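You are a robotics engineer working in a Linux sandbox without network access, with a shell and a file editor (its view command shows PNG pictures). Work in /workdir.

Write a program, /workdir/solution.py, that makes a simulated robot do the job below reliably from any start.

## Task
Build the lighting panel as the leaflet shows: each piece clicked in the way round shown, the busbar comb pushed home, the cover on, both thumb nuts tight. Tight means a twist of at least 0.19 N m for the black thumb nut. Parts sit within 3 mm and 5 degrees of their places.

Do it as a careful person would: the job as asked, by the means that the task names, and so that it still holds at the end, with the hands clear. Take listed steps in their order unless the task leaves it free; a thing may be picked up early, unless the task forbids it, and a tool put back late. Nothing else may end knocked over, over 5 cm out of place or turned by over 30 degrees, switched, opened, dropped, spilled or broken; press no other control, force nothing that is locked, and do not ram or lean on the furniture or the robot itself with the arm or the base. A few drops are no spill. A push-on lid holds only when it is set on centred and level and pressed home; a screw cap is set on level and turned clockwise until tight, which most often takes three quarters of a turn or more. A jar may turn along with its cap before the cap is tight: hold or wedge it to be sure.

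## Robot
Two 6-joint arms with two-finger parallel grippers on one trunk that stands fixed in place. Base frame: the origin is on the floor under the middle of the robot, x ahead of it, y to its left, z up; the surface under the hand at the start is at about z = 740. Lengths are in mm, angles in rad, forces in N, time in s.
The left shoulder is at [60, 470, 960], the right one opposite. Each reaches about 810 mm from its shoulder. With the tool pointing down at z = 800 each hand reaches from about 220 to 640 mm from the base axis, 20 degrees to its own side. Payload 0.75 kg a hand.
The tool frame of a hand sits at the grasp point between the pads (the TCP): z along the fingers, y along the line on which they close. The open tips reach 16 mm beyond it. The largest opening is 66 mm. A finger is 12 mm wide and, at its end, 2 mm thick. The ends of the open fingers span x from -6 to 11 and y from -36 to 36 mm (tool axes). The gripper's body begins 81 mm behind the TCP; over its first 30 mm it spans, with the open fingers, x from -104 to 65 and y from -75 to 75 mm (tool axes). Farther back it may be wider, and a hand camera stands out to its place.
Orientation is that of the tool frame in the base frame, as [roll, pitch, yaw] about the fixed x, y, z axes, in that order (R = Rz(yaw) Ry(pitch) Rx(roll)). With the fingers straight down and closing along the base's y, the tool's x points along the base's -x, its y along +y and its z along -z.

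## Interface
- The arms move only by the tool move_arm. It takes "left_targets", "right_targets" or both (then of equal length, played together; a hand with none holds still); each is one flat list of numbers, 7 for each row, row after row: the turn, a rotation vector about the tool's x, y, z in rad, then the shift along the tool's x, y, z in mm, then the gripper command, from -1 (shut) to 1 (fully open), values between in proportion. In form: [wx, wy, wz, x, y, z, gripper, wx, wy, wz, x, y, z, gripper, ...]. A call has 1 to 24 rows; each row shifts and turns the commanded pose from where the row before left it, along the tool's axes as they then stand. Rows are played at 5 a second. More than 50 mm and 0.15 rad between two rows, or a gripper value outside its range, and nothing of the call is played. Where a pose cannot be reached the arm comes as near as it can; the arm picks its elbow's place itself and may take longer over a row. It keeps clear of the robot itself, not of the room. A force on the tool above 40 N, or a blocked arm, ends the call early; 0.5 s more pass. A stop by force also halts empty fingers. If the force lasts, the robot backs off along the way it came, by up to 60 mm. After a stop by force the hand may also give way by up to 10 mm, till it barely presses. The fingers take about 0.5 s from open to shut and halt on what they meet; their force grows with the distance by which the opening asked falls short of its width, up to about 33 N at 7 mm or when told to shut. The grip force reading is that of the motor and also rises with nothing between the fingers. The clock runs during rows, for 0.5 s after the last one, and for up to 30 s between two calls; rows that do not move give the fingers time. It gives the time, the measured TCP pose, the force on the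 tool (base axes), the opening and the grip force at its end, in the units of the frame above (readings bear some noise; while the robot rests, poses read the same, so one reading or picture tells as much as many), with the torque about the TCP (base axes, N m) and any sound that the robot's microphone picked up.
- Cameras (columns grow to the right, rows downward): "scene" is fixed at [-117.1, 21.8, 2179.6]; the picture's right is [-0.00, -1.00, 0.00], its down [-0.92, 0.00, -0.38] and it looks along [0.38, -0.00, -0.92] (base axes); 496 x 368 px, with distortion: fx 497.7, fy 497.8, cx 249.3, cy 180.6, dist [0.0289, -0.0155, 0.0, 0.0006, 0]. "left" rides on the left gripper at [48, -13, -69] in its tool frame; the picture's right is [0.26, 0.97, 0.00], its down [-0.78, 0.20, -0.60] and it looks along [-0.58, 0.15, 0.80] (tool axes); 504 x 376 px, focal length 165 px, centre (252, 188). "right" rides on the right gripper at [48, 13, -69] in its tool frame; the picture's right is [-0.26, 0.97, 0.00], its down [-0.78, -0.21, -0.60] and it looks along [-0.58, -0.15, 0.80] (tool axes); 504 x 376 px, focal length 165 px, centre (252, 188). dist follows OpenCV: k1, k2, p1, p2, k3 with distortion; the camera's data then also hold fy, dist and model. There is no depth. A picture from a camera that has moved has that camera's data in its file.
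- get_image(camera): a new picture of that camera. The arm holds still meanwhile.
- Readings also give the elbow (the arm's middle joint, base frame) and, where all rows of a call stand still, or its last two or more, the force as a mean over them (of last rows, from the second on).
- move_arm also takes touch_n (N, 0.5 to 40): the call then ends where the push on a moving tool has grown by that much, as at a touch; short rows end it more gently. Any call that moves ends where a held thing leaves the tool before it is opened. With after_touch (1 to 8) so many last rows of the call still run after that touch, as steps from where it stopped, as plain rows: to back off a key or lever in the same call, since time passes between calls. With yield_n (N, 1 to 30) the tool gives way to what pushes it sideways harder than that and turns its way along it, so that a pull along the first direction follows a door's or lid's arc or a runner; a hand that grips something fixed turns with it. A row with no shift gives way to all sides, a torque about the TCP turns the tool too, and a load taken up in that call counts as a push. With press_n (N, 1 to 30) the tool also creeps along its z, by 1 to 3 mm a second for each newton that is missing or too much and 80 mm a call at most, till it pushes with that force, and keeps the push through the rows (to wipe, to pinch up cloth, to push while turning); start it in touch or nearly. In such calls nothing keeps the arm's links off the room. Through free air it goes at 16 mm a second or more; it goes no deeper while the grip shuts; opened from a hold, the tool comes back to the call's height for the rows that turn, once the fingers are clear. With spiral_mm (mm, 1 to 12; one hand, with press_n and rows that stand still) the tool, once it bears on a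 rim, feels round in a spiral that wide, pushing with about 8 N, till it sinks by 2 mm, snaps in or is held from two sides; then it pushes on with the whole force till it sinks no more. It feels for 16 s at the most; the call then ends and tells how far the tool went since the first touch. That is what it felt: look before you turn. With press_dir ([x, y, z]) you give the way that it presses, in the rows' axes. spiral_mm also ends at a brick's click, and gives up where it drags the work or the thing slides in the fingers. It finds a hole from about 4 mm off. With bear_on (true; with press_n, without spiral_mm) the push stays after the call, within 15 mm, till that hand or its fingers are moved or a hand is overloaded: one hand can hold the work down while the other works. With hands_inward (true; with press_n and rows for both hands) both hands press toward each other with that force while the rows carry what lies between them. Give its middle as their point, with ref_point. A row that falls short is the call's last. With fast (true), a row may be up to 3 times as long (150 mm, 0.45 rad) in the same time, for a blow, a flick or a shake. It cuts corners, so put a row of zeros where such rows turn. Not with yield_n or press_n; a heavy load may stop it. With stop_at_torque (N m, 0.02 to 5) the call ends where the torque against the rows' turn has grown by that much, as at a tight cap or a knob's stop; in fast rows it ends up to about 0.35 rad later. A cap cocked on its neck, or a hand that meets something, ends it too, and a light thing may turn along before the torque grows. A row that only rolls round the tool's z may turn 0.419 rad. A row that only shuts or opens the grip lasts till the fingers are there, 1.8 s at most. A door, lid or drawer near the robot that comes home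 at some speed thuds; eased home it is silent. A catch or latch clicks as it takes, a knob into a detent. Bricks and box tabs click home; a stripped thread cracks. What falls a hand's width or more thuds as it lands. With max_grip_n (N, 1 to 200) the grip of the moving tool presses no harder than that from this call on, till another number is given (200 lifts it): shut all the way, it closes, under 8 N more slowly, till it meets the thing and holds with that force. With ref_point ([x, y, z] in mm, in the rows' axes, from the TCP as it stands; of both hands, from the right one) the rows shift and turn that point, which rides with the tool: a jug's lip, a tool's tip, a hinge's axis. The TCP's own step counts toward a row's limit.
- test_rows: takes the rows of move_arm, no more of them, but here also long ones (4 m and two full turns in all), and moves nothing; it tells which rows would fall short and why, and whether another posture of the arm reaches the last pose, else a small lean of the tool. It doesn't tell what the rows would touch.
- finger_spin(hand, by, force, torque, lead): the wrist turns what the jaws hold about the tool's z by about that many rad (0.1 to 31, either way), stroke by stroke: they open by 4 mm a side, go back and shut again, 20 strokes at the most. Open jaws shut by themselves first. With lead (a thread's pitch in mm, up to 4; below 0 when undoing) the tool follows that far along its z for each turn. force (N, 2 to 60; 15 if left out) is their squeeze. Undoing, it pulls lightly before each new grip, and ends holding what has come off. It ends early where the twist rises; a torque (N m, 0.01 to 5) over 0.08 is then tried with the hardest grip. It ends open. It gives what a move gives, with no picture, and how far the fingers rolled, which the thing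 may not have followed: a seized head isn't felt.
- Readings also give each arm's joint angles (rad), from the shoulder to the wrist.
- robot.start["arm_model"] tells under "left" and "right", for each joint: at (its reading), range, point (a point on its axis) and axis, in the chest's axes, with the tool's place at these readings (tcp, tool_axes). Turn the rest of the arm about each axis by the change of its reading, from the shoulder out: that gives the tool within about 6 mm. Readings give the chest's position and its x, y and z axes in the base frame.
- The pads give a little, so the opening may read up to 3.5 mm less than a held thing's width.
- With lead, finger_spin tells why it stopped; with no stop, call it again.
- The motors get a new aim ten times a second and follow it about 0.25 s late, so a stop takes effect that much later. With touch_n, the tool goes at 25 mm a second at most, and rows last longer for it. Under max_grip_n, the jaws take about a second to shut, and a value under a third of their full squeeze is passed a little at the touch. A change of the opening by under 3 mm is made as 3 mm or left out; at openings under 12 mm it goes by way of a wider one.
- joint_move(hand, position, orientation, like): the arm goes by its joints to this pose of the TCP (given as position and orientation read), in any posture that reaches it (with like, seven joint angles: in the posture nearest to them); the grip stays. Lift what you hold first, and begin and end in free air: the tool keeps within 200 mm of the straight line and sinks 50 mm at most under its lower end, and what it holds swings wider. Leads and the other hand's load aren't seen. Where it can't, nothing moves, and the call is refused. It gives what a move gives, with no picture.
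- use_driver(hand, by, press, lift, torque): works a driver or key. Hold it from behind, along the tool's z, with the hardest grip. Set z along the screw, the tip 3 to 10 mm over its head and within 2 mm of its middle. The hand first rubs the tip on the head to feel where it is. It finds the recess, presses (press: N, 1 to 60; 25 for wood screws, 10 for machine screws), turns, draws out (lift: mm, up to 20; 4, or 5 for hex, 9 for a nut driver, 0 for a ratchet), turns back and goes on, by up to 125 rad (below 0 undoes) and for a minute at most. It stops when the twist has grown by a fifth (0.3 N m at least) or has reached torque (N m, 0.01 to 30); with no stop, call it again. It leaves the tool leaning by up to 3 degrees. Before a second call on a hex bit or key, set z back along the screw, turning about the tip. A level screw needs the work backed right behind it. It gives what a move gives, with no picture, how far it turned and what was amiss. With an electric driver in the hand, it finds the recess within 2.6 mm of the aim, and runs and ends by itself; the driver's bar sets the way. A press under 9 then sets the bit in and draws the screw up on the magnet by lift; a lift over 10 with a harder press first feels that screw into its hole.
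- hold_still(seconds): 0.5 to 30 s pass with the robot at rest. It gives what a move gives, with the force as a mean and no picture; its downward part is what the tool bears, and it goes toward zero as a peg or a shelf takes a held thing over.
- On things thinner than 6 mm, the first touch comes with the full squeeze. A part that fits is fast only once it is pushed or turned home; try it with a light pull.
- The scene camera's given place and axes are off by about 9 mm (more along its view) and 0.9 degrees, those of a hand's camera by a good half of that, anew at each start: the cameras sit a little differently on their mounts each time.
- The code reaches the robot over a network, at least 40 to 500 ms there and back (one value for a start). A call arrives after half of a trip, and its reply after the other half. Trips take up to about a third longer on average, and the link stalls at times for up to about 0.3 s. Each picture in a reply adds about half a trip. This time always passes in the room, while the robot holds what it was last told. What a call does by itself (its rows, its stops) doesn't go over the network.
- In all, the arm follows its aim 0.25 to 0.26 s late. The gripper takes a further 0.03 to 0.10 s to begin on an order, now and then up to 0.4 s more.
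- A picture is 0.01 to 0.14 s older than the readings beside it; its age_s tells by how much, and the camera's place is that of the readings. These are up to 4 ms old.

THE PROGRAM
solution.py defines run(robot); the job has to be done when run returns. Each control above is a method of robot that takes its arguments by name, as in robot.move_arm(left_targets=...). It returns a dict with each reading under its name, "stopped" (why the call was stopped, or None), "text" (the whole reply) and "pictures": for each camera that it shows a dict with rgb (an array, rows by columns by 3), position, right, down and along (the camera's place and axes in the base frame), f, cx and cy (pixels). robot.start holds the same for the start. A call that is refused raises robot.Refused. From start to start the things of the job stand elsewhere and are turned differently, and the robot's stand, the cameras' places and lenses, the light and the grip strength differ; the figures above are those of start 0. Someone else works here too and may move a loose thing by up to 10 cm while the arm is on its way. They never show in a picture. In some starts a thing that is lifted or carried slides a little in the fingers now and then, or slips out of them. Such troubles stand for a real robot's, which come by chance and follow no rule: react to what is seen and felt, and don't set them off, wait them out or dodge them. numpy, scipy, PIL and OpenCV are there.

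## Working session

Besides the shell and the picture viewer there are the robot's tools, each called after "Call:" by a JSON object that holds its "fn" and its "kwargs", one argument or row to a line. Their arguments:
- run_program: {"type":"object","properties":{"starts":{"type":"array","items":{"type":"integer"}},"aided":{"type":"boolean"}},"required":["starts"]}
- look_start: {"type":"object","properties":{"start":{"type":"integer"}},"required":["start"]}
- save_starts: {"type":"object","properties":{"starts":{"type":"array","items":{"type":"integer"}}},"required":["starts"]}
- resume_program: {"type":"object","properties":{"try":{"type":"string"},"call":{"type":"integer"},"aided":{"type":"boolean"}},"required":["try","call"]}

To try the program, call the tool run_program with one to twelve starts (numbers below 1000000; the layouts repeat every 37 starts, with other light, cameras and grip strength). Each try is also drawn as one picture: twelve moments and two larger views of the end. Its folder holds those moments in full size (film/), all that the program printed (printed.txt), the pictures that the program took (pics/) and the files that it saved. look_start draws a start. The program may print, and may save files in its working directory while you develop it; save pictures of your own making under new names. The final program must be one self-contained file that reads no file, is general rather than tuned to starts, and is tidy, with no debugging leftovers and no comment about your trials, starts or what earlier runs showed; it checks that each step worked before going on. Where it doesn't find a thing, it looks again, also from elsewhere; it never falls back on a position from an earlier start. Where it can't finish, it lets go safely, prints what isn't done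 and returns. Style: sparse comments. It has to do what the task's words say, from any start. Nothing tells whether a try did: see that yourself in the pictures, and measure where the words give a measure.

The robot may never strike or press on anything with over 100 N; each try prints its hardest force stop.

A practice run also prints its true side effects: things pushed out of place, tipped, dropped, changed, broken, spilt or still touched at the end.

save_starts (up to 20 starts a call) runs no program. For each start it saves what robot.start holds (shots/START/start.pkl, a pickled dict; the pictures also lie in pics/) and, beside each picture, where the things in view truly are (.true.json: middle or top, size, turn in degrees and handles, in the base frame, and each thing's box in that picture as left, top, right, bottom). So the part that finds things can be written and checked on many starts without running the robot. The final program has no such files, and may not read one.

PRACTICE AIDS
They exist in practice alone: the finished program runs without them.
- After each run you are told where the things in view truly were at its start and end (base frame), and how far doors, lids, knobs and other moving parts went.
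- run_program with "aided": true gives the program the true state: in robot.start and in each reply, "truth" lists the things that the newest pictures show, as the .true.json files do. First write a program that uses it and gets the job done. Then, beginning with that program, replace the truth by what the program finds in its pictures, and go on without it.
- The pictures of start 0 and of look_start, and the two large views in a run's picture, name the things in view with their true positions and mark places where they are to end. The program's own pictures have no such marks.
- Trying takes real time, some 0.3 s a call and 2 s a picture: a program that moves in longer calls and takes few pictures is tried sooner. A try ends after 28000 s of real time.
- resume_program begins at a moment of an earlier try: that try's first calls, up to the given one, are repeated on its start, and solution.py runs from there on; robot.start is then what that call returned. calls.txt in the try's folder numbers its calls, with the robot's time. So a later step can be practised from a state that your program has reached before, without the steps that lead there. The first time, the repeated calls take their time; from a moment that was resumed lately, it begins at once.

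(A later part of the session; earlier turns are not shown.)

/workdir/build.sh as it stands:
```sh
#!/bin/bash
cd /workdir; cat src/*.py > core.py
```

```bash
cd /workdir && grep -n "== step 2" runs/063_start421/log.txt; awk '/== step 0/{f=1} /== step 2/{f=0} f' runs/063_start421/log.txt | cut -c1-170 | head -150
```

```text
144: == step 2 red main switch call 292 view 22 cpu 71
 == step 0 blue neutral bar call 92 view 0 cpu 46
  takeL passR fitR 367 cost 6.85 call 92 tilt 0.0 room 80.24
   look 0.52 [1842.3    0.7    0.7    1. ] [ 0.5  0.  -1.6  0.1  0.2  0.1] 2087.15
   near 15 [ 0.5 -0.3  1.7  0.2  0.5 -0.2] [0. 0. 0. 0. 0. 0.]
   in width 24.8 26.0
   held 0.61 0.62 0.61 [ 0.6 -0.3 -1.1  0.4 -0.6 -0.1] 24.8 3158.29
  passR fitR 55 cost 6.09 call 102 tilt 44.49 room 63.42
   wide 14.86 15.58
   held 0.45 0.45 0.45 [ 0.   0.2  0.1  0.4 -0.1  0. ] 24.8 3837.33
   near 24 [ 0.3  0.5 -0.  -0.2  0.1  0. ] [-0.7  0.2  0.9 -0.1 -0.1 -0.1]
   in width 15.0 16.0
   wide 7.49 8.0
   held 0.35 0.36 0.35 [-0.6  0.9 -0.9  0.  -0.3  0.6] 15.0 4499.79
  fitR 384 cost 1.03 call 116 tilt 30.14 room 54.79
   wide 4.02 4.75
   held 0.25 0.26 0.25 [ 0.4 -0.3  0.1  0.1  0.2 -0.5] 15.0 5451.22
   panel 0.4 [ 0.1 -0.1 -0.8  0.4  0.1  0. ] miss [ 0.5 -0.7 19.2 -0.3 -0.6 -0.4]
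   hover [0 0 9] [ 0.4  0.9  9.7 -0.1 -0.7 -0.8]
   wide 3.14 4.19
   held 0.24 0.27 0.24 [-0.1  1.1  1.1  2.4 -0.6  0.6] 15.0 6369.76
   panel 0.37 [ 0.4  0.2 -1.   0.3  0.1  0.1] miss [-1.   0.8 11.1  0.6  1.8 -0.3]
   hover [0.  0.  7.8] [ 0.2 -0.4  7.2 -0.  -0.1  0.1]
   nudged [-0.7 -0.1  4.7  0.3  0.1 -0.3]
   bear 1.5 [ 0.   0.  -0.3] [-2.3 -0.2  2.5 -0.   0.2  0.1] [-3.5 -2.9  4.5]
   hover [0.  0.  7.8] [ 0.5 -0.   7.3 -0.6 -0.5  0.5]
   nudged [ 0.4  0.   4.1 -0.2 -0.2 -0. ]
   bear 1.5 [ 1.1  0.1 -0.9] [ 0.3  0.4  3.8  0.  -0.1 -0. ] [1.2 0.1 9.3]
   hover [0.  0.  8.8] [-1.4 -0.6  9.7 -0.4 -0.6  0.3]
   wide 4.19 4.29
   held 0.23 0.27 0.27 [ 0.7  2.1 -2.6 -1.7 -1.4 -0.1] 15.0 7315.09
   panel 0.38 [ 0.3 -0.1 -1.2  0.4 -0.   0. ] miss [-3.3  0.3  7.1  0.7 -2.4  0.2]
   hover [ 0.  -1.   7.8] [-0.  -1.5  7.2  0.3  0.2  0.1]
   nudged [-0.3 -0.4  5.1  1.   0.6  0.2]
   bear 1.5 [ 1.  -1.1  0.1] [ 1.  -2.   3.   0.1  0.1  0.4] [-4.2 -4.3  6. ]
   hover [-0.5 -0.5  7.8] [-0.7  0.3  8.9 -0.  -0.   0.6]
   nudged [-1.1  0.   4.7  0.5  0.4  0.1]
   bear 1.5 [-0.  -0.1 -0.3] [-0.5 -1.1  2.7  0.1  0.1  0.4] [-5.6 -5.   7.5]
   bear 8 [-0.5 -0.5  2.7] [-0.3 -1.1  2.6  0.1 -0.2  0.4] [ 1.3 -0.1 11.9]
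   bear 15 [-0.3 -0.5  2.6] [-0.2 -1.2  2.7 -0.  -0.2  0.3] [-1.   0.5 17.2]
   bear 20 [-0.2 -0.5  2.7] [ 0.1 -1.2  2.8  0.  -0.3  0.3] [ 0.   2.5 21. ]
   bear 24 [ 0.  -0.5  2.8] [ 0.4 -1.1  2.7  0.  -0.3  0.2] [ 1.7  3.2 24. ]
   bear 28 [ 0.  -0.5  2.7] [ 0.6 -1.2  2.5  0.1 -0.3  0.2] [ 7.3  9.1 28.1]
   bear 32 [ 0.  -0.5  2.5] [ 0.7 -1.2  2.4  0.1 -0.4  0.1] [ 1.9  4.8 32.9]
   hover [-0.5 -0.5  8.8] [-1.  -1.2  8.9 -0.5 -0.9  0.7]
   wide 3.29 3.31
   held 0.24 0.24 0.24 [-0.   0.3 -0.2 -0.3 -0.  -0.5] 15.0 8209.67
   panel 0.38 [ 0.1  0.2 -1.2  0.4  0.1  0.1] miss [-0.9 -1.   8.8 -0.4 -1.2  0.1]
   hover [-1.   0.   7.8] [-0.8  0.7  8.5 -0.2 -0.   0.2]
   nudged [-0.3  0.7  3.2  0.5  0.3 -0.3]
   bear 1.5 [-1.1  0.8 -1.8] [-0.7 -0.   2.2 -0.  -0.1  0.1] [-6.1 -6.6  9.2]
   bear 8 [-0.7 -0.   2.2] [-0.6 -0.3  2.2  0.  -0.2  0.2] [ 0.1  0.7 10.7]
   bear 15 [-0.6 -0.3  2.2] [-0.4 -0.4  2.1  0.  -0.3  0.3] [ 2.7  2.9 17.7]
   bear 20 [-0.4 -0.4  2.1] [-0.3 -0.4  2.2 -0.1 -0.4  0.2] [-0.7 -0.6 20.3]
   bear 24 [-0.3 -0.4  2.2] [-0.2 -0.   2.  -0.1 -0.3  0.1] [ 6.1  7.  27.9]
   bear 28 [-0.2 -0.   2. ] [ 0.2  0.2  1.4  0.1 -0.4  0. ] [ 3.3  5.3 29.2]
   bear 32 [0.  0.2 1.4] [ 0.4  0.2  1.4  0.1 -0.4  0.1] [ 9.4 11.3 34.1]
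   press right 0.5 [ 0.4  0.2 -1.   0.2  0.2  0.1] [ 0.2  0.   4.5 -0.   0.1 -0. ]
   pushed 8 [0.2 0.4 3.8] [ 1.1  0.3 14.3]
   pushed 15 [0.4 0.4 3.9] [ 1.  -0.5 19.6]
   pushed 20 [0.5 0.6 3.9] [-1.5  1.1 25.2]
   pushed 24 [0.6 0.5 4. ] [ 2.6 -1.2 26.4]
   pushed 28 [1.1 0.4 4.1] [ 2.3 -1.4 31.8]
   pushed 32 [1.2 0.4 4.1] [-4.2  3.3 35.7]
   press right 0.51 [ 0.2  0.3 -0.8  0.2  0.2  0. ] [-0.1  0.5  4.7  0.  -0.1  0.2]
   pushed 8 [-0.1  0.1  3.5] [ 4.4 -2.8 13.1]
   pushed 15 [0.1 0.2 3.4] [-3.9  1.9 19.7]
   pushed 20 [0.2 0.2 3.5] [-1.4  1.2 25. ]
   pushed 24 [0.3 0.3 3.6] [ 1.2  1.3 27.7]
   pushed 28 [0.5 0.3 3.7] [-0.5  1.6 30.1]
   pushed 32 [0.7 0.2 3.8] [-6.8  5.6 35.6]
  trouble at call 198
Setback: the blue neutral bar did not click in.
  finish call 198
   press right 0.51 [ 0.4  0.1 -0.8  0.2  0.2  0.1] [-0.9 -0.4  4.  -0.2  0.2 -0. ]
   pushed 8 [-0.2 -0.2  3.5] [-0.1 -0.6 12.9]
   pushed 15 [-0.1 -0.1  3.5] [ 0.9 -0.8 19.3]
   pushed 20 [0.1 0.  3.5] [-3.5  2.4 23.9]
   pushed 24 [0.2 0.  3.6] [-1.4  0.6 26.1]
   pushed 28 [0.3 0.  3.7] [-2.9  2.9 30.7]
   pushed 32 [0.7 0.1 3.8] [-3.7  3.3 34.1]
   press right 0.52 [ 0.4  0.3 -0.8  0.2  0.1  0. ] [ 0.5 -0.2  3.9 -0.2 -0.   0.1]
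   pushed 8 [0.3 0.9 3.3] [ 2.  -1.6 15.7]
   pushed 15 [0.5 0.9 3.4] [ 1.9 -1.8 19. ]
   pushed 20 [0.6 1.  3.5] [ 1.8 -0.5 22.3]
   pushed 24 [0.7 1.  3.5] [ 0.4 -0.2 27.5]
   pushed 28 [0.8 0.8 3.7] [ 3.  -1.9 28.9]
   pushed 32 [0.8 1.  3.7] [-2.4  2.4 32.8]
  trouble at call 225
Setback: the blue neutral bar did not click in.
  takeL fitL 135 cost 1.29 call 225 tilt 9.99 room 49.12
   look 0.5 [875.3   0.4   0.3   1. ] [-0.3 -5.9 -1.2 -0.1  0.1 -1.1] 8209.67
   near 18 [0.9 0.6 0.4 0.1 0.  0.2] [0. 0. 0. 0. 0. 0.]
   in width 15.0 16.0
   wide 28.1 30.8
   held 0.42 0.45 0.42 [-0.2 -0.5  2.1 -2.9  0.9  0.3] 15.0 12183.68
  fitL 384 cost 0.43 call 237 tilt 7.02 room 43.81
   wide 32.68 33.05
   held 0.44 0.44 0.44 [ 0.1  0.1 -0.1  0.3 -0.7 -0. ] 15.0 16557.96
   panel 0.47 [ 0.2 -0.6 -0.4  0.1  0.5 -0.2] miss [-1.4  1.3 20.5  1.  -0.   0.3]
   hover [0 0 9] [-0.1 -0.3  9.   0.3  0.2  0. ]
   wide 31.39 36.94
   held 0.43 0.45 0.43 [ 0.   0.1 -0.2  0.3 -0.3 -0.1] 15.0 20621.51
   panel 0.41 [ 0.6 -1.1 -0.4  0.1  0.4 -0.2] miss [-0.6 -0.6  8.7  0.4  0.4 -0.1]
   hover [0.  0.  7.8] [ 0.1 -0.1  6.3  0.2  0.6 -0.1]
   nudged [ 0.7  0.6  4.1  0.4  0.3 -0.2]
   bear 1.5 [ 0.   0.  -0.9] [-1.  -0.   0.5 -0.1  0.2  0.1] [-1.1  0.   7.9]
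   bear 1.5 [ 0.   0.  -4.5] [-0.5  0.1  0.2  0.   0.1  0. ] [-1.   1.8 11.2]
   bear 8 [-0.5  0.1  0.2] [-0.7  0.1  0.1  0.2  0.   0. ] [ 2.7 -3.1 12.5]
   bear 15 [-0.7  0.1  0.1] [-0.9 -0.2  0.1 -0.1  0.1 -0. ] [-0.9  1.6 16.9]
   bear 20 [-0.9 -0.2  0.1] [-1.  -0.2 -0.8  0.2  0.3 -0.1] [ 3.7 -3.7 22.2]
 == step 1 green earth bar call 252 view 16 cpu 60
  takeL passR fitR 361 cost 6.15 call 252 tilt 15.0 room 81.19
   forget green earth bar [500.9 390.6 748. ]
  trouble at call 254
Setback: the green earth bar is not as it was.
  takeL passR fitR 329 cost 6.18 call 254 tilt 15.0 room 44.53
   look 0.47 [1666.9    0.7    0.7    1. ] [-0.1  0.2 -1.9  0.   0.2  0.5] 1544.97
   near 15 [-0.3  0.9 -0.9  0.  -0.1 -0.4] [0. 0. 0. 0. 0. 0.]
   in width 25.2 26.0
   wide 24.9 25.12
   held 0.55 0.54 0.55 [ 1.4 -0.3 -0.8  0.6  0.1 -1.3] 25.2 2786.78
  passR fitR 141 cost 5.23 call 262 tilt 46.48 room 64.09
   wide 16.93 17.67
   held 0.48 0.48 0.48 [-0.1  0.1 -0.1 -0.   0.1  0.2] 25.2 4012.2
   near 18 [-0.5 -0.4 -0.8 -0.8  0.6  0.1] [-0.2 -0.8  2.5 -0.2 -0.3 -0.1]
   in width 15.0 16.0
   wide 12.71 12.93
   held 0.35 0.35 0.35 [-2.5 -0.5  0.6 -1.3 -0.5 -0.9] 15.0 6384.13
  fitR 384 cost 0.34 call 277 tilt 11.59 room 76.44
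   wide 29.97 30.59
   held 0.43 0.43 0.43 [ 0.6 -0.1  1.1  0.8 -1.1 -0.2] 15.0 10738.15
   panel 0.45 [ 0.9  1.  -0.7 -0.3  0.3  0.1] miss [ 1.7 -1.7 20.6  1.4  0.8 -0. ]
   hover [0 0 9] [ 0.   0.1  9.2 -0.2 -0.2  0.2]
   wide 37.95 38.89
   held 0.46 0.46 0.46 [ 0.2  0.2  0.4  0.8 -0.8 -0.2] 15.0 15176.09
   panel 0.42 [ 0.9  0.9 -0.3 -0.2  0.3  0. ] miss [-0.3  0.6  9.3  0.6  0.4  0.1]
   hover [0.  0.  7.8] [ 0.6 -0.3  7.1 -0.2 -0.3  0. ]
   nudged [ 0.4 -0.3  3.4 -0.3 -0.4 -0.1]
   bear 1.5 [ 0.   0.  -1.6] [ 0.1  0.8  1.   0.4  0.3 -0.2] [-0.2  0.8  7.3]
   bear 8 [0.  0.5 1. ] [0.9 0.2 1.2 0.3 0.  0.1] [-0.8 -0.9  9.9]
   bear 15 [0.  0.2 1.2] [ 1.1  0.3  0.8  0.1 -0.2  0.2] [-1.2 -0.4 17. ]
   bear 20 [0.  0.3 0.8] [ 0.9  0.4 -0.   0.1 -0.2  0. ] [ 2.5  2.8 22.3]
```

```bash
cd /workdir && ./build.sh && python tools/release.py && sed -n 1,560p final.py
```

```text
unused []
undefined []
2609 lines; long: 0
"""Builds the lighting panel: two bars, ten rail pieces, the comb, the cover and two thumb nuts."""
import collections
import contextlib
import copy
import functools
import itertools

import cv2
import numpy as np
from scipy.optimize import linear_sum_assignment
from scipy.spatial.transform import Rotation

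DEG = np.pi / 180
TABLE = 740.0
HANDS = ('left', 'right')
X, Y, Z = np.eye(3)


# ---------------------------------------------------------------- poses

def rot(v):
    a = float(np.sqrt(v[0] * v[0] + v[1] * v[1] + v[2] * v[2]))
    if a < 1e-12:
        return np.eye(3)
    k = np.array([[0, -v[2], v[1]], [v[2], 0, -v[0]], [-v[1], v[0], 0]]) / a
    return np.eye(3) + np.sin(a) * k + (1 - np.cos(a)) * k @ k


def rotvec(R):
    return Rotation.from_matrix(R[:3, :3]).as_rotvec()


def frame(R=None, p=(0, 0, 0)):
    M = np.eye(4)
    if R is not None:
        M[:3, :3] = R
    M[:3, 3] = p
    return M


def inv(M):
    return frame(M[:3, :3].T, -M[:3, :3].T @ M[:3, 3])


def apply(M, pts):
    return np.asarray(pts, float) @ M[:3, :3].T + M[:3, 3]


def spanned(M, pts):
    """Points that ride with each of a stack of poses."""
    return pts @ np.swapaxes(M[..., :3, :3], -1, -2) + M[..., None, :3, 3]


def shifted(M, d):
    return frame(M[:3, :3], M[:3, 3] + d)


def back(M, distance):
    return shifted(M, -distance * M[:3, 2])


def twisted(M, t, about):
    """M turned by t[3:] about a point and shifted by t[:3], both in the outer axes."""
    R = rot(t[3:])
    return frame(R @ M[:3, :3], about + R @ (M[:3, 3] - about) + t[:3])


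def gap(A, B, point=(0, 0, 0)):
    """The twist, about a point that rides with A, which takes A to B."""
    return np.r_[apply(B, point) - apply(A, point), rotvec(B[:3, :3] @ A[:3, :3].T)]


def carry(src, dst):
    """Matrix that restates a twist about src as a twist about dst."""
    r = np.asarray(dst) - src
    A = np.eye(6)
    A[:3, 3:] = [[0, r[2], -r[1]], [-r[2], 0, r[0]], [r[1], -r[0], 0]]
    return A


def norm(v):
    return float(np.linalg.norm(v))


def unit(v):
    return np.asarray(v, float) / max(norm(v), 1e-9)


def spread(mm, deg):
    """Covariance of a twist from its deviations in mm and degrees."""
    return np.diag(np.r_[np.ones(3) * mm, np.ones(3) * deg * DEG] ** 2)


# ---------------------------------------------------------------- shapes

CORNERS = np.array(list(itertools.product((0, 1), repeat=3)))
BOX_EDGES = np.array([(a, b) for a in range(8) for b in range(a) if bin(a ^ b).count('1') == 1])
RING = np.c_[np.cos(np.arange(17) * np.pi / 8), np.sin(np.arange(17) * np.pi / 8), np.zeros(17)]
BLOCK = 4000


class Shape:
    """Boxes (x0, x1, y0, y1, z0, z1, colour) and upright cylinders (x, y, radius, z0, z1, colour)."""

    def __init__(self, boxes, cylinders=()):
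        self.boxes, self.cylinders = list(boxes), list(cylinders)
        rows = self.boxes + [(x - r, x + r, y - r, y + r, a, b, c) for x, y, r, a, b, c in cylinders]
        span = np.sort(np.array([r[:6] for r in rows], float).reshape(-1, 3, 2), axis=2)
        self.lo, self.hi = span[..., 0], span[..., 1]
        self.colour = np.array([r[6] for r in rows], float)
        self.round = np.arange(len(rows)) >= len(boxes)
        self.bounds = np.array([self.lo.min(0), self.hi.max(0)])
        self.centre, self.corners = self.bounds.mean(0), self.bounds[0] + CORNERS * (self.bounds[1] - self.bounds[0])
        self.radius = norm(self.bounds[1] - self.centre)
        lines = []
        for lo, hi, is_round in zip(self.lo, self.hi, self.round):
            flat = hi[2] - lo[2] < 0.5
            if is_round:
                for z in (hi[2],) if flat else (lo[2], hi[2]):
                    ring = RING * (hi[0] - lo[0]) * 0.506 + np.r_[(lo + hi)[:2] / 2, z]
                    lines += list(zip(ring[:-1], ring[1:]))
            else:
                lines += [e for e in (lo + CORNERS * (hi - lo))[BOX_EDGES] if not flat or e[:, 2].min() == hi[2]]
        self.lines = np.array(lines)

    def plus(self, other, at):
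        """This shape with another one added at a place."""
        x, y, z = at
        return Shape(self.boxes + [(*np.add(b[:6], (x, x, y, y, z, z)), b[6]) for b in other.boxes],
                     self.cylinders + [(*np.add(c[:5], (x, y, 0, z, z)), c[5]) for c in other.cylinders])

    def segments(self, eye):
        """Its edges, with the outlines that the cylinders show to this eye."""
        lines = [self.lines]
        for lo, hi in zip(self.lo[self.round], self.hi[self.round]):
            mid, r = (lo + hi)[:2] / 2, (hi[0] - lo[0]) / 2
            d = eye[:2] - mid
            turn = np.arccos(min(1.0, r / max(norm(d), 1e-6)))
            for a in np.arctan2(d[1], d[0]) + np.array([turn, -turn]):
                p = mid + r * np.array([np.cos(a), np.sin(a)])
                lines.append([[np.r_[p, lo[2]], np.r_[p, hi[2]]]])
        return np.concatenate(lines)

    def hit(self, eye, rays):
        """Depth, colour and normal where the rays first meet it."""
        rays = np.where(np.abs(rays) < 1e-7, 1e-7, rays).astype(np.float32)
        near, far = [], []
        for k in range(3):
            a = np.outer(1 / rays[:, k], (self.lo[:, k] - eye[k]).astype(np.float32))
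            b = np.outer(1 / rays[:, k], (self.hi[:, k] - eye[k]).astype(np.float32))
            near.append(np.minimum(a, b))
            far.append(np.maximum(a, b))
        if self.round.any():
            c = (self.lo + self.hi)[self.round, :2] / 2 - eye[:2]
            r = (self.hi - self.lo)[self.round, 0] / 2
            a = (rays[:, :2] ** 2).sum(1)[:, None]
            b = rays[:, :2] @ c.T
            disc = b * b - a * ((c * c).sum(1) - r * r)
            root = np.sqrt(np.maximum(disc, 0))
            near[0][:, self.round] = near[1][:, self.round] = np.where(disc > 0, (b - root) / a, np.inf)
            far[0][:, self.round] = far[1][:, self.round] = (b + root) / a
        t = np.maximum(np.maximum(near[0], near[1]), near[2])
        t[(t > np.minimum(np.minimum(far[0], far[1]), far[2])) | (t < 0)] = np.inf
        i, k = np.arange(len(rays)), t.argmin(1)
        axis = np.argmax([n[i, k] for n in near], axis=0)
        return t[i, k], self.colour[k], -np.eye(3)[axis] * np.sign(rays)

    def distance(self, pts):
        """Distance from the points to it; negative inside."""
        if len(pts) > BLOCK:
            return np.concatenate([self.distance(pts[k:k + BLOCK]) for k in range(0, len(pts), BLOCK)])
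        d = np.abs(pts[:, None] - (self.lo + self.hi) / 2) - (self.hi - self.lo) / 2
        if self.round.any():
            r = (self.hi - self.lo)[self.round, 0] / 2
            d[:, self.round, 0] = np.hypot(d[:, self.round, 0] + r, d[:, self.round, 1] + r) - r
            d[:, self.round, 1] = -1e3
        return (np.sqrt((np.maximum(d, 0) ** 2).sum(2)) + np.minimum(d.max(2), 0)).min(1)


def skin(shape, pitch):
    """Points over a shape's surface."""
    pts = []
    for lo, hi, is_round in zip(shape.lo, shape.hi, shape.round):
        u = np.array(list(itertools.product(*[np.linspace(0, 1, 2 + int(d / pitch) + is_round) for d in hi - lo])))
        u = u[((u == 0) | (u == 1)).any(1)] - 0.5
        if is_round:
            u[:, :2] /= np.maximum(2 * np.linalg.norm(u[:, :2], axis=1), 1)[:, None]
        if hi[2] - lo[2] > 0.5:
            pts.append(lo + (u + 0.5) * (hi - lo))
    return np.concatenate(pts)


WOOD = np.array([200.0, 168, 122])


def cast(things, eye, rays):
    """Depth, expected colour and index of what the rays meet among (shape, pose) pairs; -1 is the bench."""
    depth = np.where(rays[:, 2] < -1e-6, (TABLE - eye[2]) / np.minimum(rays[:, 2], -1e-6), 1e6)
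    colour = np.tile(WOOD, (len(rays), 1))
    owner = np.full(len(rays), -1)
    length = np.linalg.norm(rays, axis=1)
    for k, (shape, pose) in enumerate(things):
        c = apply(pose, shape.centre) - eye
        near = np.flatnonzero(c @ c - np.maximum(rays @ c / length, 0) ** 2 < shape.radius ** 2)
        if not len(near):
            continue
        t, col, normal = shape.hit((eye - pose[:3, 3]) @ pose[:3, :3], rays[near] @ pose[:3, :3])
        up = (normal @ pose[2, :3])[:, None]
        col = col * (np.array([0.6, 0.568, 0.53]) + np.where(up > 0, up * [0.4, 0.432, 0.47], up * 0.2))
        first = t < depth[near]
        near = near[first]
        depth[near], colour[near], owner[near] = t[first], col[first], k
    return depth, colour, owner


# ---------------------------------------------------------------- the kit
# Frame of each part as it is fitted: x along the rail, y away from the robot, z up from its foot.

WHITE, SLATE, STEEL, BLACK, GREY = (232, 219, 192), (104, 100, 93), (220, 209, 190), (62, 59, 53), (122, 118, 109)
RED, YELLOW, GREEN, BLUE = (197, 60, 48), (239, 182, 45), (68, 146, 72), (66, 100, 172)
BRASS, CREAM, COPPER = (185, 140, 50), (222, 196, 146), (185, 100, 48)
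BOTH = (-1, 1)
HALF_TURN = frame(rot(Z * np.pi))


def walls(x0, x1, y0, y1, t, z0, z1, colour):
    return [(x0, x1, y0, y0 + t, z0, z1, colour), (x0, x1, y1 - t, y1, z0, z1, colour),
            (x0, x0 + t, y0 + t, y1 - t, z0, z1, colour), (x1 - t, x1, y0 + t, y1 - t, z0, z1, colour)]


def base_shape():
    shelf = (125, 120, 113)
    boxes = [(-141, 141, -96, 96, 0, 3, SLATE), *walls(-143, 143, -98, 98, 3, 0, 22, SLATE),
             *walls(-107.4, -8.6, 57.3, 82.7, 4.3, 3, 7.7, BLUE), *walls(8.6, 107.4, 57.3, 82.7, 4.3, 3, 7.7, GREEN),
             (-108.2, 108.2, 42.5, 56, 3, 3.2, WHITE), (-60.2, 60.2, -81.2, -42.9, 3, 14, shelf),
             (-108.2, 120.3, -12.5, 12.5, 3, 4, STEEL), (-116.7, -108.2, -25.6, 25.6, 3, 39, SLATE)]
    for s in BOTH:
        boxes += [(s * 54.3, s * 60.2, -69.3, -43, 14, 19, shelf), (-108.2, 120.3, s * 12.5, s * 17.5, 9.5, 10.5, STEEL),
                  (-108.2, 120.3, s * 12.5, s * 13.5, 3, 9.5, STEEL)]
    rounds = [c for s in BOTH for c in ((s * 128.6, 0, 7.2, 3, 51, SLATE), (s * 128.6, 0, 2.4, 51, 68.5, STEEL))]
    return Shape(boxes, rounds + [(s * 123.8, t * 78.9, 2.5, 4, 4.4, (170, 170, 170)) for s in BOTH for t in BOTH])


def saddle(w, y, z, colour):
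    """A body with a slot for the rail."""
    return [(-w, w, -y, y, 5.4, z, colour)] + [(-w, w, s * 17.9, s * y, 0, 5.4, colour) for s in BOTH]


def module(w, lever=None, colour=None, boxes=(), rounds=(), y=41):
    boxes = saddle(w, y, 44, WHITE) + [(-w, w, -22.5, 22.5, 44, 68, WHITE), *boxes]
    if lever:
        boxes += [(*lever, -17.6, -7.6, 68, 76.6, colour), (0.5 - w, w - 0.5, 13.6, 21, 68, 68.2, colour),
                  (lever[0] - 0.5, lever[1] + 0.5, -16, 0.5, 68, 68.2, BLACK)]
    if y > 40:
        rounds = [(x, s * 32, 3.8, 44, 44.2, (85, 80, 72)) for x in ((-9, 9) if w > 10 else (0,)) for s in BOTH] + list(rounds)
    return Shape(boxes, rounds)


def cover_shape():
    boxes = walls(-143, 143, -98, 98, 3, 0, 29, WHITE) + [(-49, 49, -63.6, -48.4, 32, 51.6, GREY)]
    for s in BOTH:
        boxes += [(-143, 143, s * 23.3, s * 98, 29, 32, WHITE), (s * 108.6, s * 143, -23.3, 23.3, 29, 32, WHITE)]
    return Shape(boxes, [(s * 128.6, 0, 3.6, 32, 32.1, (50, 40, 30)) for s in BOTH])


BASE = base_shape()
FLAT, ON_SIDE, ON_END = [np.eye(3)], [rot(Y * s * np.pi / 2) for s in BOTH], [rot(X * s * np.pi / 2) for s in BOTH]


class Kind:
    """A sort of part. Each of its faces is (middle, closing axis, half sizes of the face pair's box, penalty).
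    Turns leave it the same; a mistake is a turn that leaves only its main body the same."""

    def __init__(self, name, shape, faces, rests, turns=1, rise=20, lean=50, clarity=0.48):
        self.name, self.shape, self.faces, self.rests, self.clarity = name, shape, faces, rests, clarity
        self.rise, self.lean = rise, lean * DEG
        self.skin = skin(shape, max(12, shape.radius / 7))
        self.flesh = np.vstack([self.skin, *(shape.lo + (shape.hi - shape.lo) * (0.25 + 0.5 * corner) for corner in CORNERS)])
        self.turns = [frame(rot(Z * 2 * np.pi * k / turns)) for k in range(turns)]
        self.mistakes = {1: [HALF_TURN], 2: [frame(rot(X * np.pi), Z * (shape.lo[0, 2] + shape.hi[0, 2]))]}.get(turns, [])

    def resting(self, R, xy, level=TABLE):
        low = ((self.shape.lo[:, None] + CORNERS * (self.shape.hi - self.shape.lo)[:, None]) @ R[2]).min()
        return frame(R, np.r_[xy[:2] - (R @ self.shape.centre)[:2], level - low])


def rail_kind(name, w, y=41, turns=1, **looks):
    faces = [((0, 0, 56), 1, (w, 22.5, 12), 0.0), ((0, 0, 30), 0, (w, y, 28), 0.5)]
    faces += [((0, s * (y + 22.5) / 2, 22), 2, (w, (y - 22.5) / 2, 22), 1.5) for s in BOTH]
    return Kind(name, module(w, y=y, **looks), faces, FLAT + ON_SIDE, turns, clarity=0.38 if w < 10 and y > 40 else 0.48)


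def breaker(name, colour):
    return rail_kind(name, 8.9, lever=(-6.4, 6.4), colour=colour)


def bar(name, colour):
    shape = Shape([(-45, 45, -8, 8, 0, 18, colour), (-42, 42, -4, 4, 18, 26, BRASS)],
                  [(x, 0, 3, 26, 26.2, (85, 80, 72)) for x in range(-35, 36, 10)])
    faces = [((x, 0, 11.5), 1, (20, 8, 6.8), abs(x) / 40) for x in (-22, 0, 22)]
    faces += [((x, 0, 13), 2, (15, 8, 13), 0.2) for x in (-24, 24)]
    return Kind(name, shape, faces, FLAT + ON_END, 2, clarity=0.4)


MAIN = rail_kind('red main switch', 17.9, lever=(-15.6, 15.6), colour=RED)
TRIP = rail_kind('black earth leakage trip', 17.9, lever=(-15.5, 1.6), colour=BLACK, rounds=[(10, -11.4, 3.5, 68, 71, YELLOW)])
TIMER = rail_kind('grey time switch', 17.9, boxes=[(-17.4, 17.4, 13.6, 21, 68, 68.2, (165, 160, 150))],
                  rounds=[(0, -9, 11.5, 68, 72.5, (150, 142, 128)), (0, -9, 9.3, 72.5, 72.8, WHITE)])
BLANK = rail_kind('white blanking piece', 8.9, y=32, turns=2)
GREEN_BREAKER, YELLOW_BREAKER = breaker('green breaker', GREEN), breaker('yellow breaker', YELLOW)
BLUE_BREAKER = breaker('blue breaker', BLUE)
NEUTRAL, EARTH = bar('blue neutral bar', BLUE), bar('green earth bar', GREEN)
STOP = Kind('black end stop', Shape(saddle(4.8, 25.7, 35.7, BLACK)),
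            [((0, 0, 25.7), 1, (5, 25.7, 10), 0.0), ((0, 0, 22), 0, (4.8, 26, 14), 0.5), ((0, 0, 20.5), 2, (5, 12, 15.1), 1.0)]
            + [((0, s * 21.5, 17.85), 2, (5, 8, 17.85), 1.5) for s in BOTH],
            FLAT + ON_SIDE, 2)
COMB = Kind('busbar comb', Shape([(-53.5, 53.5, -13, 0.6, 0, 16.5, CREAM)]
                                 + [(x - 2.4, x + 2.4, 0.6, 12.2, 8, 10.8, COPPER) for x in range(-45, 46, 18)]),
            [((x, -6.2, 12.5), 1, (9, 6.8, 4), abs(x) / 30) for x in (-36, 0, 36)]
            + [((x, -6.2, z), axis, (9, 6.8, h), 3.0) for x in (-36, 36) for z, axis, h in ((4, 1, 4), (8.25, 2, 8.25))]
            + [((0, 6.4, 9.4), 0, (29.4, 7, 8), 3.5)], FLAT, clarity=0.38)
COVER = Kind('white panel cover', cover_shape(), [((0, -56, 42), 1, (20, 8, 10), 0.0)], FLAT, rise=50)
NUT = Kind('black thumb nut', Shape([], [(0, 0, 12.3, 6.4, 17, BLACK), (0, 0, 7.3, 0, 6.4, BLACK),
                                         *[(0, 0, 3, z, z + 0.1, (9, 9, 8)) for z in (-0.1, 17)]]),
           [((0, 0, 10), 1, (12, 12.8, 7), 0.0), ((0, 0, 11.5), 0, (12.8, 12, 5.5), 2.0)], FLAT, 24, lean=11, clarity=0.45)

RAIL = [(MAIN, -90), (TRIP, -54), (GREEN_BREAKER, -27), (GREEN_BREAKER, -9), (YELLOW_BREAKER, 9), (BLUE_BREAKER, 27),
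        (BLUE_BREAKER, 45), (TIMER, 72), (BLANK, 99), (STOP, 113)]
STEPS = [(NEUTRAL, (-58, 70, 3)), (EARTH, (58, 70, 3)), *[(kind, (x, 0, 5.1)) for kind, x in RAIL],
         (COMB, (0, -41.6, 14)), (COVER, (0, 0, 22)), (NUT, (-128.6, 0, 54)), (NUT, (128.6, 0, 54))]
COMB_WAY = Y * -19.4


# ---------------------------------------------------------------- pictures

TINT = np.array([[1 / 3, 1 / 3, 1 / 3], [0.6, 0, -0.6], [-0.45, 0.9, -0.45]], np.float32)
HUE = np.array([[1 / 3, 1 / 3, 1 / 3], [1, 0, -1], [-0.6, 1, -0.4]], np.float32)


def hues(rgb):
    """Brightness, warmth and greenness on a log scale."""
    return np.log(np.maximum(rgb, 0) + 12) @ HUE.T


class View:
    """A picture without distortion, the pose of its camera and the pixels that the robot hides."""

    def __init__(self, picture, pose, hand=None, angles=None):
        self.pose, self.hand, self.angles, self.f = pose, hand, angles, float(picture['f'])
        self.centre = np.array([picture['cx'] - 0.5, picture['cy'] - 0.5])
        rgb = np.asarray(picture['rgb'])
        if picture.get('dist') is not None:
            K = np.array([[self.f, 0, self.centre[0]], [0, picture.get('fy', self.f), self.centre[1]], [0, 0, 1]])
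            K2 = K.copy()
            K2[1, 1] = self.f
            maps = cv2.initUndistortRectifyMap(K, np.array(picture['dist'], float), None, K2, rgb.shape[1::-1], cv2.CV_32FC1)
            rgb = cv2.remap(rgb, *maps, cv2.INTER_CUBIC, borderMode=cv2.BORDER_REPLICATE)
        self.raw = rgb.astype(np.float32)
        self.size = np.array(rgb.shape[1::-1])
        self.hidden = np.zeros(rgb.shape[:2], np.uint8)
        self.balance(np.ones(3))

    def balance(self, gain):
        self.rgb = self.raw * np.float32(gain)
        self.tint = cv2.GaussianBlur(self.rgb @ TINT.T, (0, 0), 0.6)
        self.hue = hues(cv2.GaussianBlur(self.rgb, (0, 0), 0.5))
        bright, warm = self.hue[..., 0] - 5.12, self.hue[..., 1]
        wood = np.float32((warm > 0.3) & (warm < 0.6) & (bright > -0.7))
        light, share = (cv2.blur(cv2.blur(v, (75, 75)), (75, 75)) for v in (bright * wood, wood))
        self.hue[..., 0] -= light / (share + 0.08)

    def project(self, pts):
        q = (pts - self.pose[:3, 3]) @ self.pose[:3, :3]
        return q[..., :2] / np.maximum(q[..., 2:], 1.0) * self.f + self.centre, q[..., 2]

    def grain(self, pts):
        """Roughly the size of a pixel at these points, counted coarser for a slanting view."""
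        d = pts - self.pose[:3, 3]
        depth = d @ self.pose[:3, 2]
        return np.where(depth > 0, depth / self.f * np.sqrt(np.linalg.norm(d, axis=-1) / np.maximum(-d[..., 2], 20)), np.inf)

    def rays(self, px):
        return np.c_[(px - self.centre) / self.f, np.ones(len(px))] @ self.pose[:3, :3].T

    def on_plane(self, px, z):
        r = self.rays(np.atleast_2d(px))
        return self.pose[:3, 3] + r * ((z - self.pose[2, 3]) / np.minimum(r[:, 2:], -1e-3))

    def free(self, px, margin=2):
        x, y, (w, h) = px[..., 0], px[..., 1], self.size - 1 - margin
        inside = (x >= margin) & (x < w) & (y >= margin) & (y < h)
        return inside & (self.hidden[(y * inside + 0.5).astype(int), (x * inside + 0.5).astype(int)] == 0)

    def sample(self, px, image=None):
        px = np.asarray(px, np.float32)
        flat = px.reshape(-1, 2)
        grid = np.resize(flat, (-(-len(flat) // 512) or 1, 512, 2))
        out = cv2.remap(self.rgb if image is None else image, grid, None, cv2.INTER_LINEAR, borderMode=cv2.BORDER_REPLICATE)
        return out.reshape(-1, *out.shape[2:])[:len(flat)].reshape(*px.shape[:-1], *out.shape[2:])


class Edges:
    """Points along the edges that one thing should show in a view, with the step in colour across each."""

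    def __init__(self, view, shape, pose, others=(), step=2.5):
        eye, R = view.pose[:3, 3], view.pose[:3, :3]
        lines = apply(pose, shape.segments(apply(inv(pose), eye)))
        a, b = (lines[:, 0] - eye) @ R, (lines[:, 1] - eye) @ R
        lo, hi = np.zeros(len(a)), np.ones(len(a))
        w, h = view.size / 2 / view.f + 0.02
        for plane in ([1, 0, w], [-1, 0, w], [0, 1, h], [0, -1, h]):
            da, db = a @ plane, b @ plane
            cut = da / np.where(da == db, 1e-9, da - db)
            lo = np.where(da < 0, np.where(db < 0, 2, np.maximum(lo, cut)), lo)
            hi = np.where(db < 0, np.minimum(hi, cut), hi)
        k = np.flatnonzero(hi > lo)
        za, zb = (np.maximum(a[k, 2] + s[k] * (b - a)[k, 2], 1) for s in (lo, hi))
        pa, pb = ((a[k] + s[k, None] * (b - a)[k])[:, :2] / z[:, None] * view.f for s, z in ((lo, za), (hi, zb)))
        length = np.linalg.norm(pb - pa, axis=1)
        count = np.where(length > 0.5, np.maximum(np.rint(length / step), 1), 0).astype(int)
        j = np.repeat(np.arange(len(k)), count)
        s = (np.arange(len(j)) - np.repeat(np.cumsum(count) - count, count) + 0.5) / count[j]
        px = pa[j] + s[:, None] * (pb - pa)[j] + view.centre
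        keep = view.free(px)
        j, s, px = j[keep], s[keep], px[keep]
        line = k[j]
        along = lo[line] + (hi - lo)[line] * s * za[j] / (s * za[j] + (1 - s) * zb[j])
        pts = lines[line, 0] + along[:, None] * (lines[line, 1] - lines[line, 0])
        normal = (pb - pa)[j] @ [[0, 1], [-1, 0]] / length[j, None]
        z = (pts - eye) @ R[:, 2]
        things = [(shape, pose), *others]
        seen = np.flatnonzero(cast(things, eye, view.rays(px))[0] > z - 0.4)
        sides = cast(things, eye, view.rays(np.r_[px[seen] + 1.1 * normal[seen], px[seen] - 1.1 * normal[seen]]))
        plus, minus = sides[1].reshape(2, -1, 3)
        jump = (plus - minus) @ TINT.T
        strong = np.linalg.norm(jump, axis=1) > 14
        i = seen[strong]
        self.view, self.pts, self.px, self.normal = view, pts[i], px[i], normal[i]
        self.even = 1 / np.sqrt(1 + np.bincount(line[i], minlength=1)[line[i]] / 8)
        self.contrast = np.linalg.norm(jump[strong], axis=1)
        self.jump = jump[strong] / self.contrast[:, None]
        self.weight = np.minimum(length[j] / count[j] / 2.5, step / 2.5)[i] * np.minimum(self.contrast / 45, 1)
        self.weight *= np.where(self.pts[:, 2] < TABLE + 1.0, 0.5, 1)
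        self.centre = apply(pose, shape.centre)
        m = np.c_[self.normal * view.f, -((self.px - view.centre) * self.normal).sum(1)] / z[i, None] @ R.T
        self.J = np.c_[m, np.cross(self.pts - self.centre, m)]

    def rate(self, d):
        """From slopes of the tint across the edges: their size the expected way, and their likeness (0 to 1)."""
        g = np.einsum('n...c,nc->n...', d, self.jump)
        side = np.sqrt(np.maximum((d * d).sum(-1) - g * g, 0))
        s = np.maximum(g - 0.5 * side - 1.5, 0)
        return g, s / (s + (3 + 0.1 * self.contrast).reshape(-1, *[1] * (g.ndim - 1)))

    def scan(self, reach):
        """Finds the likely edges within reach (pixels) of each point."""
        offsets = np.arange(-reach - 2, reach + 3.0)
        px = self.px[:, None] + offsets[:, None] * self.normal[:, None]
        t = self.view.sample(px, self.view.tint)
        g, like = self.rate(t[:, 2:] - t[:, :-2])
        mid = g[:, 1:-1]
        peak = (mid >= g[:, :-2]) & (mid > g[:, 2:]) & self.view.free(px[:, 2:-2], 1)
        self.like = like[:, 1:-1] * peak
        best = np.argsort(-self.like, axis=1)[:, :4]
        sub = 0.5 * (g[:, :-2] - g[:, 2:]) / np.minimum(g[:, :-2] - 2 * mid + g[:, 2:], -1e-6)
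        self.found = np.take_along_axis(offsets[2:-2] + np.clip(sub, -0.5, 0.5), best, 1)
        self.sure = np.take_along_axis(self.like, best, 1)

    def match(self, twist, scale):
        """Residual and weight of the best candidate of each point after this twist."""
        r = self.found - (self.J @ twist)[:, None]
        w = self.sure * np.exp(-0.5 * (r / scale) ** 2)
        i, k = np.arange(len(r)), w.argmax(1)
        return r[i, k], w[i, k] * self.weight

    def settle(self, twist, prior, bias, scales):
        """Robust least squares from a first twist; prior is an information matrix about -bias."""
        for scale in scales:
            r, w = self.match(twist, scale)
            w = w * self.even
            H = self.J.T @ (self.J * (w / (2 * scale * scale))[:, None])
            twist = twist + np.linalg.solve(H + prior, self.J.T @ (w * r) / (2 * scale * scale) - prior @ (twist + bias))
        return twist, H


class Fit:
    """The pose that best lays a shape's edges on a picture, from a guess with covariance cov about its centre."""

    def __init__(self, view, shape, pose, cov, others=()):
        cov = cov + spread(0.02, 0.02)
        prior, root = np.linalg.inv(cov), np.linalg.cholesky(cov)
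        self.pose, self.twist, self.info, self.share, self.support = pose, np.zeros(6), np.zeros((6, 6)), 0.0, 0.0
        rng = np.random.default_rng(0)
        for stage in range(4):
            e = self.edges = Edges(view, shape, self.pose, others)
            if e.weight.sum() < 3:
                self.share = self.support = 0.0
                return
            sigma = float(np.percentile(np.linalg.norm(e.J @ root, axis=1), 80)) * (1, 0.35, 0, 0)[stage]
            reach = int(np.clip(3 * sigma + 2, 3, 30))
            e.scan(reach)
            starts = [np.zeros(6)]
            if sigma > 1:
                tries = rng.normal(size=(3000, 6)) @ root.T * (1.15, 0.4)[stage]
                blur = cv2.GaussianBlur(e.like.astype(np.float32), (2 * reach + 1, 1), max(0.8, sigma / 4), borderType=0)
                i = np.arange(0, len(e.J), 1 + len(e.J) // 400)
                at = np.clip(np.rint(e.J[i] @ tries.T).astype(int) + reach, 0, 2 * reach)
                starts += list(tries[np.argsort(-((e.weight * e.even)[i] @ blur[i[:, None], at]))[:12]])
            scales = np.r_[np.geomspace(max(1.2, sigma / 3), 0.8, 5), 0.7, 0.7]
            results = []
            for t in starts:
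                t, H = e.settle(t, prior, self.twist, scales)
                results.append((e.match(t, 0.9)[1] @ e.even - 0.2 * (t + self.twist) @ prior @ (t + self.twist), t, H))
            _, t, self.info = max(results, key=lambda r: r[0])
            self.pose = twisted(self.pose, t, e.centre)
            self.twist = gap(pose, self.pose, shape.centre)
            matched = e.match(t, 0.9)[1]
            cells = np.unique(np.rint(e.px / 2.5) @ [1, 1000], return_inverse=True)[1]
            self.share, self.support = matched.sum() / e.weight.sum(), (matched / np.bincount(cells)[cells]).sum()
            if sigma <= 1 and np.abs(e.J @ t).max() < 0.8 or self.share < 0.1:
                break


def sweep(view, shape, poses, radius, others=(), keep=3):
    """Slides each pose over the bench within radius; gives the best (score, pose) pairs."""
    results = []
    slopes = None
    for pose in poses:
        e = Edges(view, shape, pose, others, step=3.0)
        if e.weight.sum() < 3:
            continue
        i = np.arange(0, len(e.px), 1 + len(e.px) // 120)
        move = [view.project(e.pts[i] + d)[0] - e.px[i] for d in (X, Y)]
        scale = float(np.sqrt(np.median((move[0] ** 2 + move[1] ** 2).sum(1)) / 2))
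        if slopes is None:
            blur = float(np.clip(0.035 * shape.radius * scale, 0.6, 2.5))
            smooth = cv2.GaussianBlur(view.tint, (0, 0), blur)
            slopes = [cv2.Sobel(smooth, -1, a, 1 - a, ksize=1) * (0.6 + 0.5 * blur) * (view.hidden == 0)[..., None]
                      for a in (1, 0)]
        pitch = max(1.4 * blur / scale, radius / 12)
        grid = np.mgrid[-radius:radius + 1e-6:pitch, -radius:radius + 1e-6:pitch].reshape(2, -1).T
        grid = grid[np.linalg.norm(grid, axis=1) <= radius * 1.1]
        px = e.px[i, None] + move[0][:, None] * grid[:, :1] + move[1][:, None] * grid[:, 1:]
        d = sum(view.sample(px, slopes[a]) * e.normal[i, a, None, None] for a in (0, 1))
        e.jump, e.contrast = e.jump[i], e.contrast[i]
        score = e.weight[i] @ (e.rate(d)[1] * view.free(px)) / (e.weight[i].sum() + 2)
        results.append((float(score.max()), shifted(pose, np.r_[grid[score.argmax()], 0])))
    return sorted(results, key=lambda r: -r[0])[:keep]


# ---------------------------------------------------------------- the hand and its camera
# Finger points are in tool axes, with y counted outward from the jaw.

BLADE = np.array([(8.6, 2.4, 15.4), (7, 0, 15.4), (-0.9, 0, 15.4), (-0.9, 2.4, 15.4), (-26, 7, -54), (21, 31, -52),
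                  (-24, 31, -52), (17, 6, -57)])
HEEL = np.array([(x, y, z) for x, z in ((19, -39), (25, -47), (25, -58), (22, -75), (-22, -75), (-22, -60)) for y in (7, 30)])
OUTLINE = np.array([[(15.9, 17.42, -20), (8.57, 2.37, 15.36)], [(-0.85, -0.07, 15.3), (-22.93, 6.08, -45)],
                    [(7.02, 0, 15.36), (-0.85, -0.07, 15.3)]])
```

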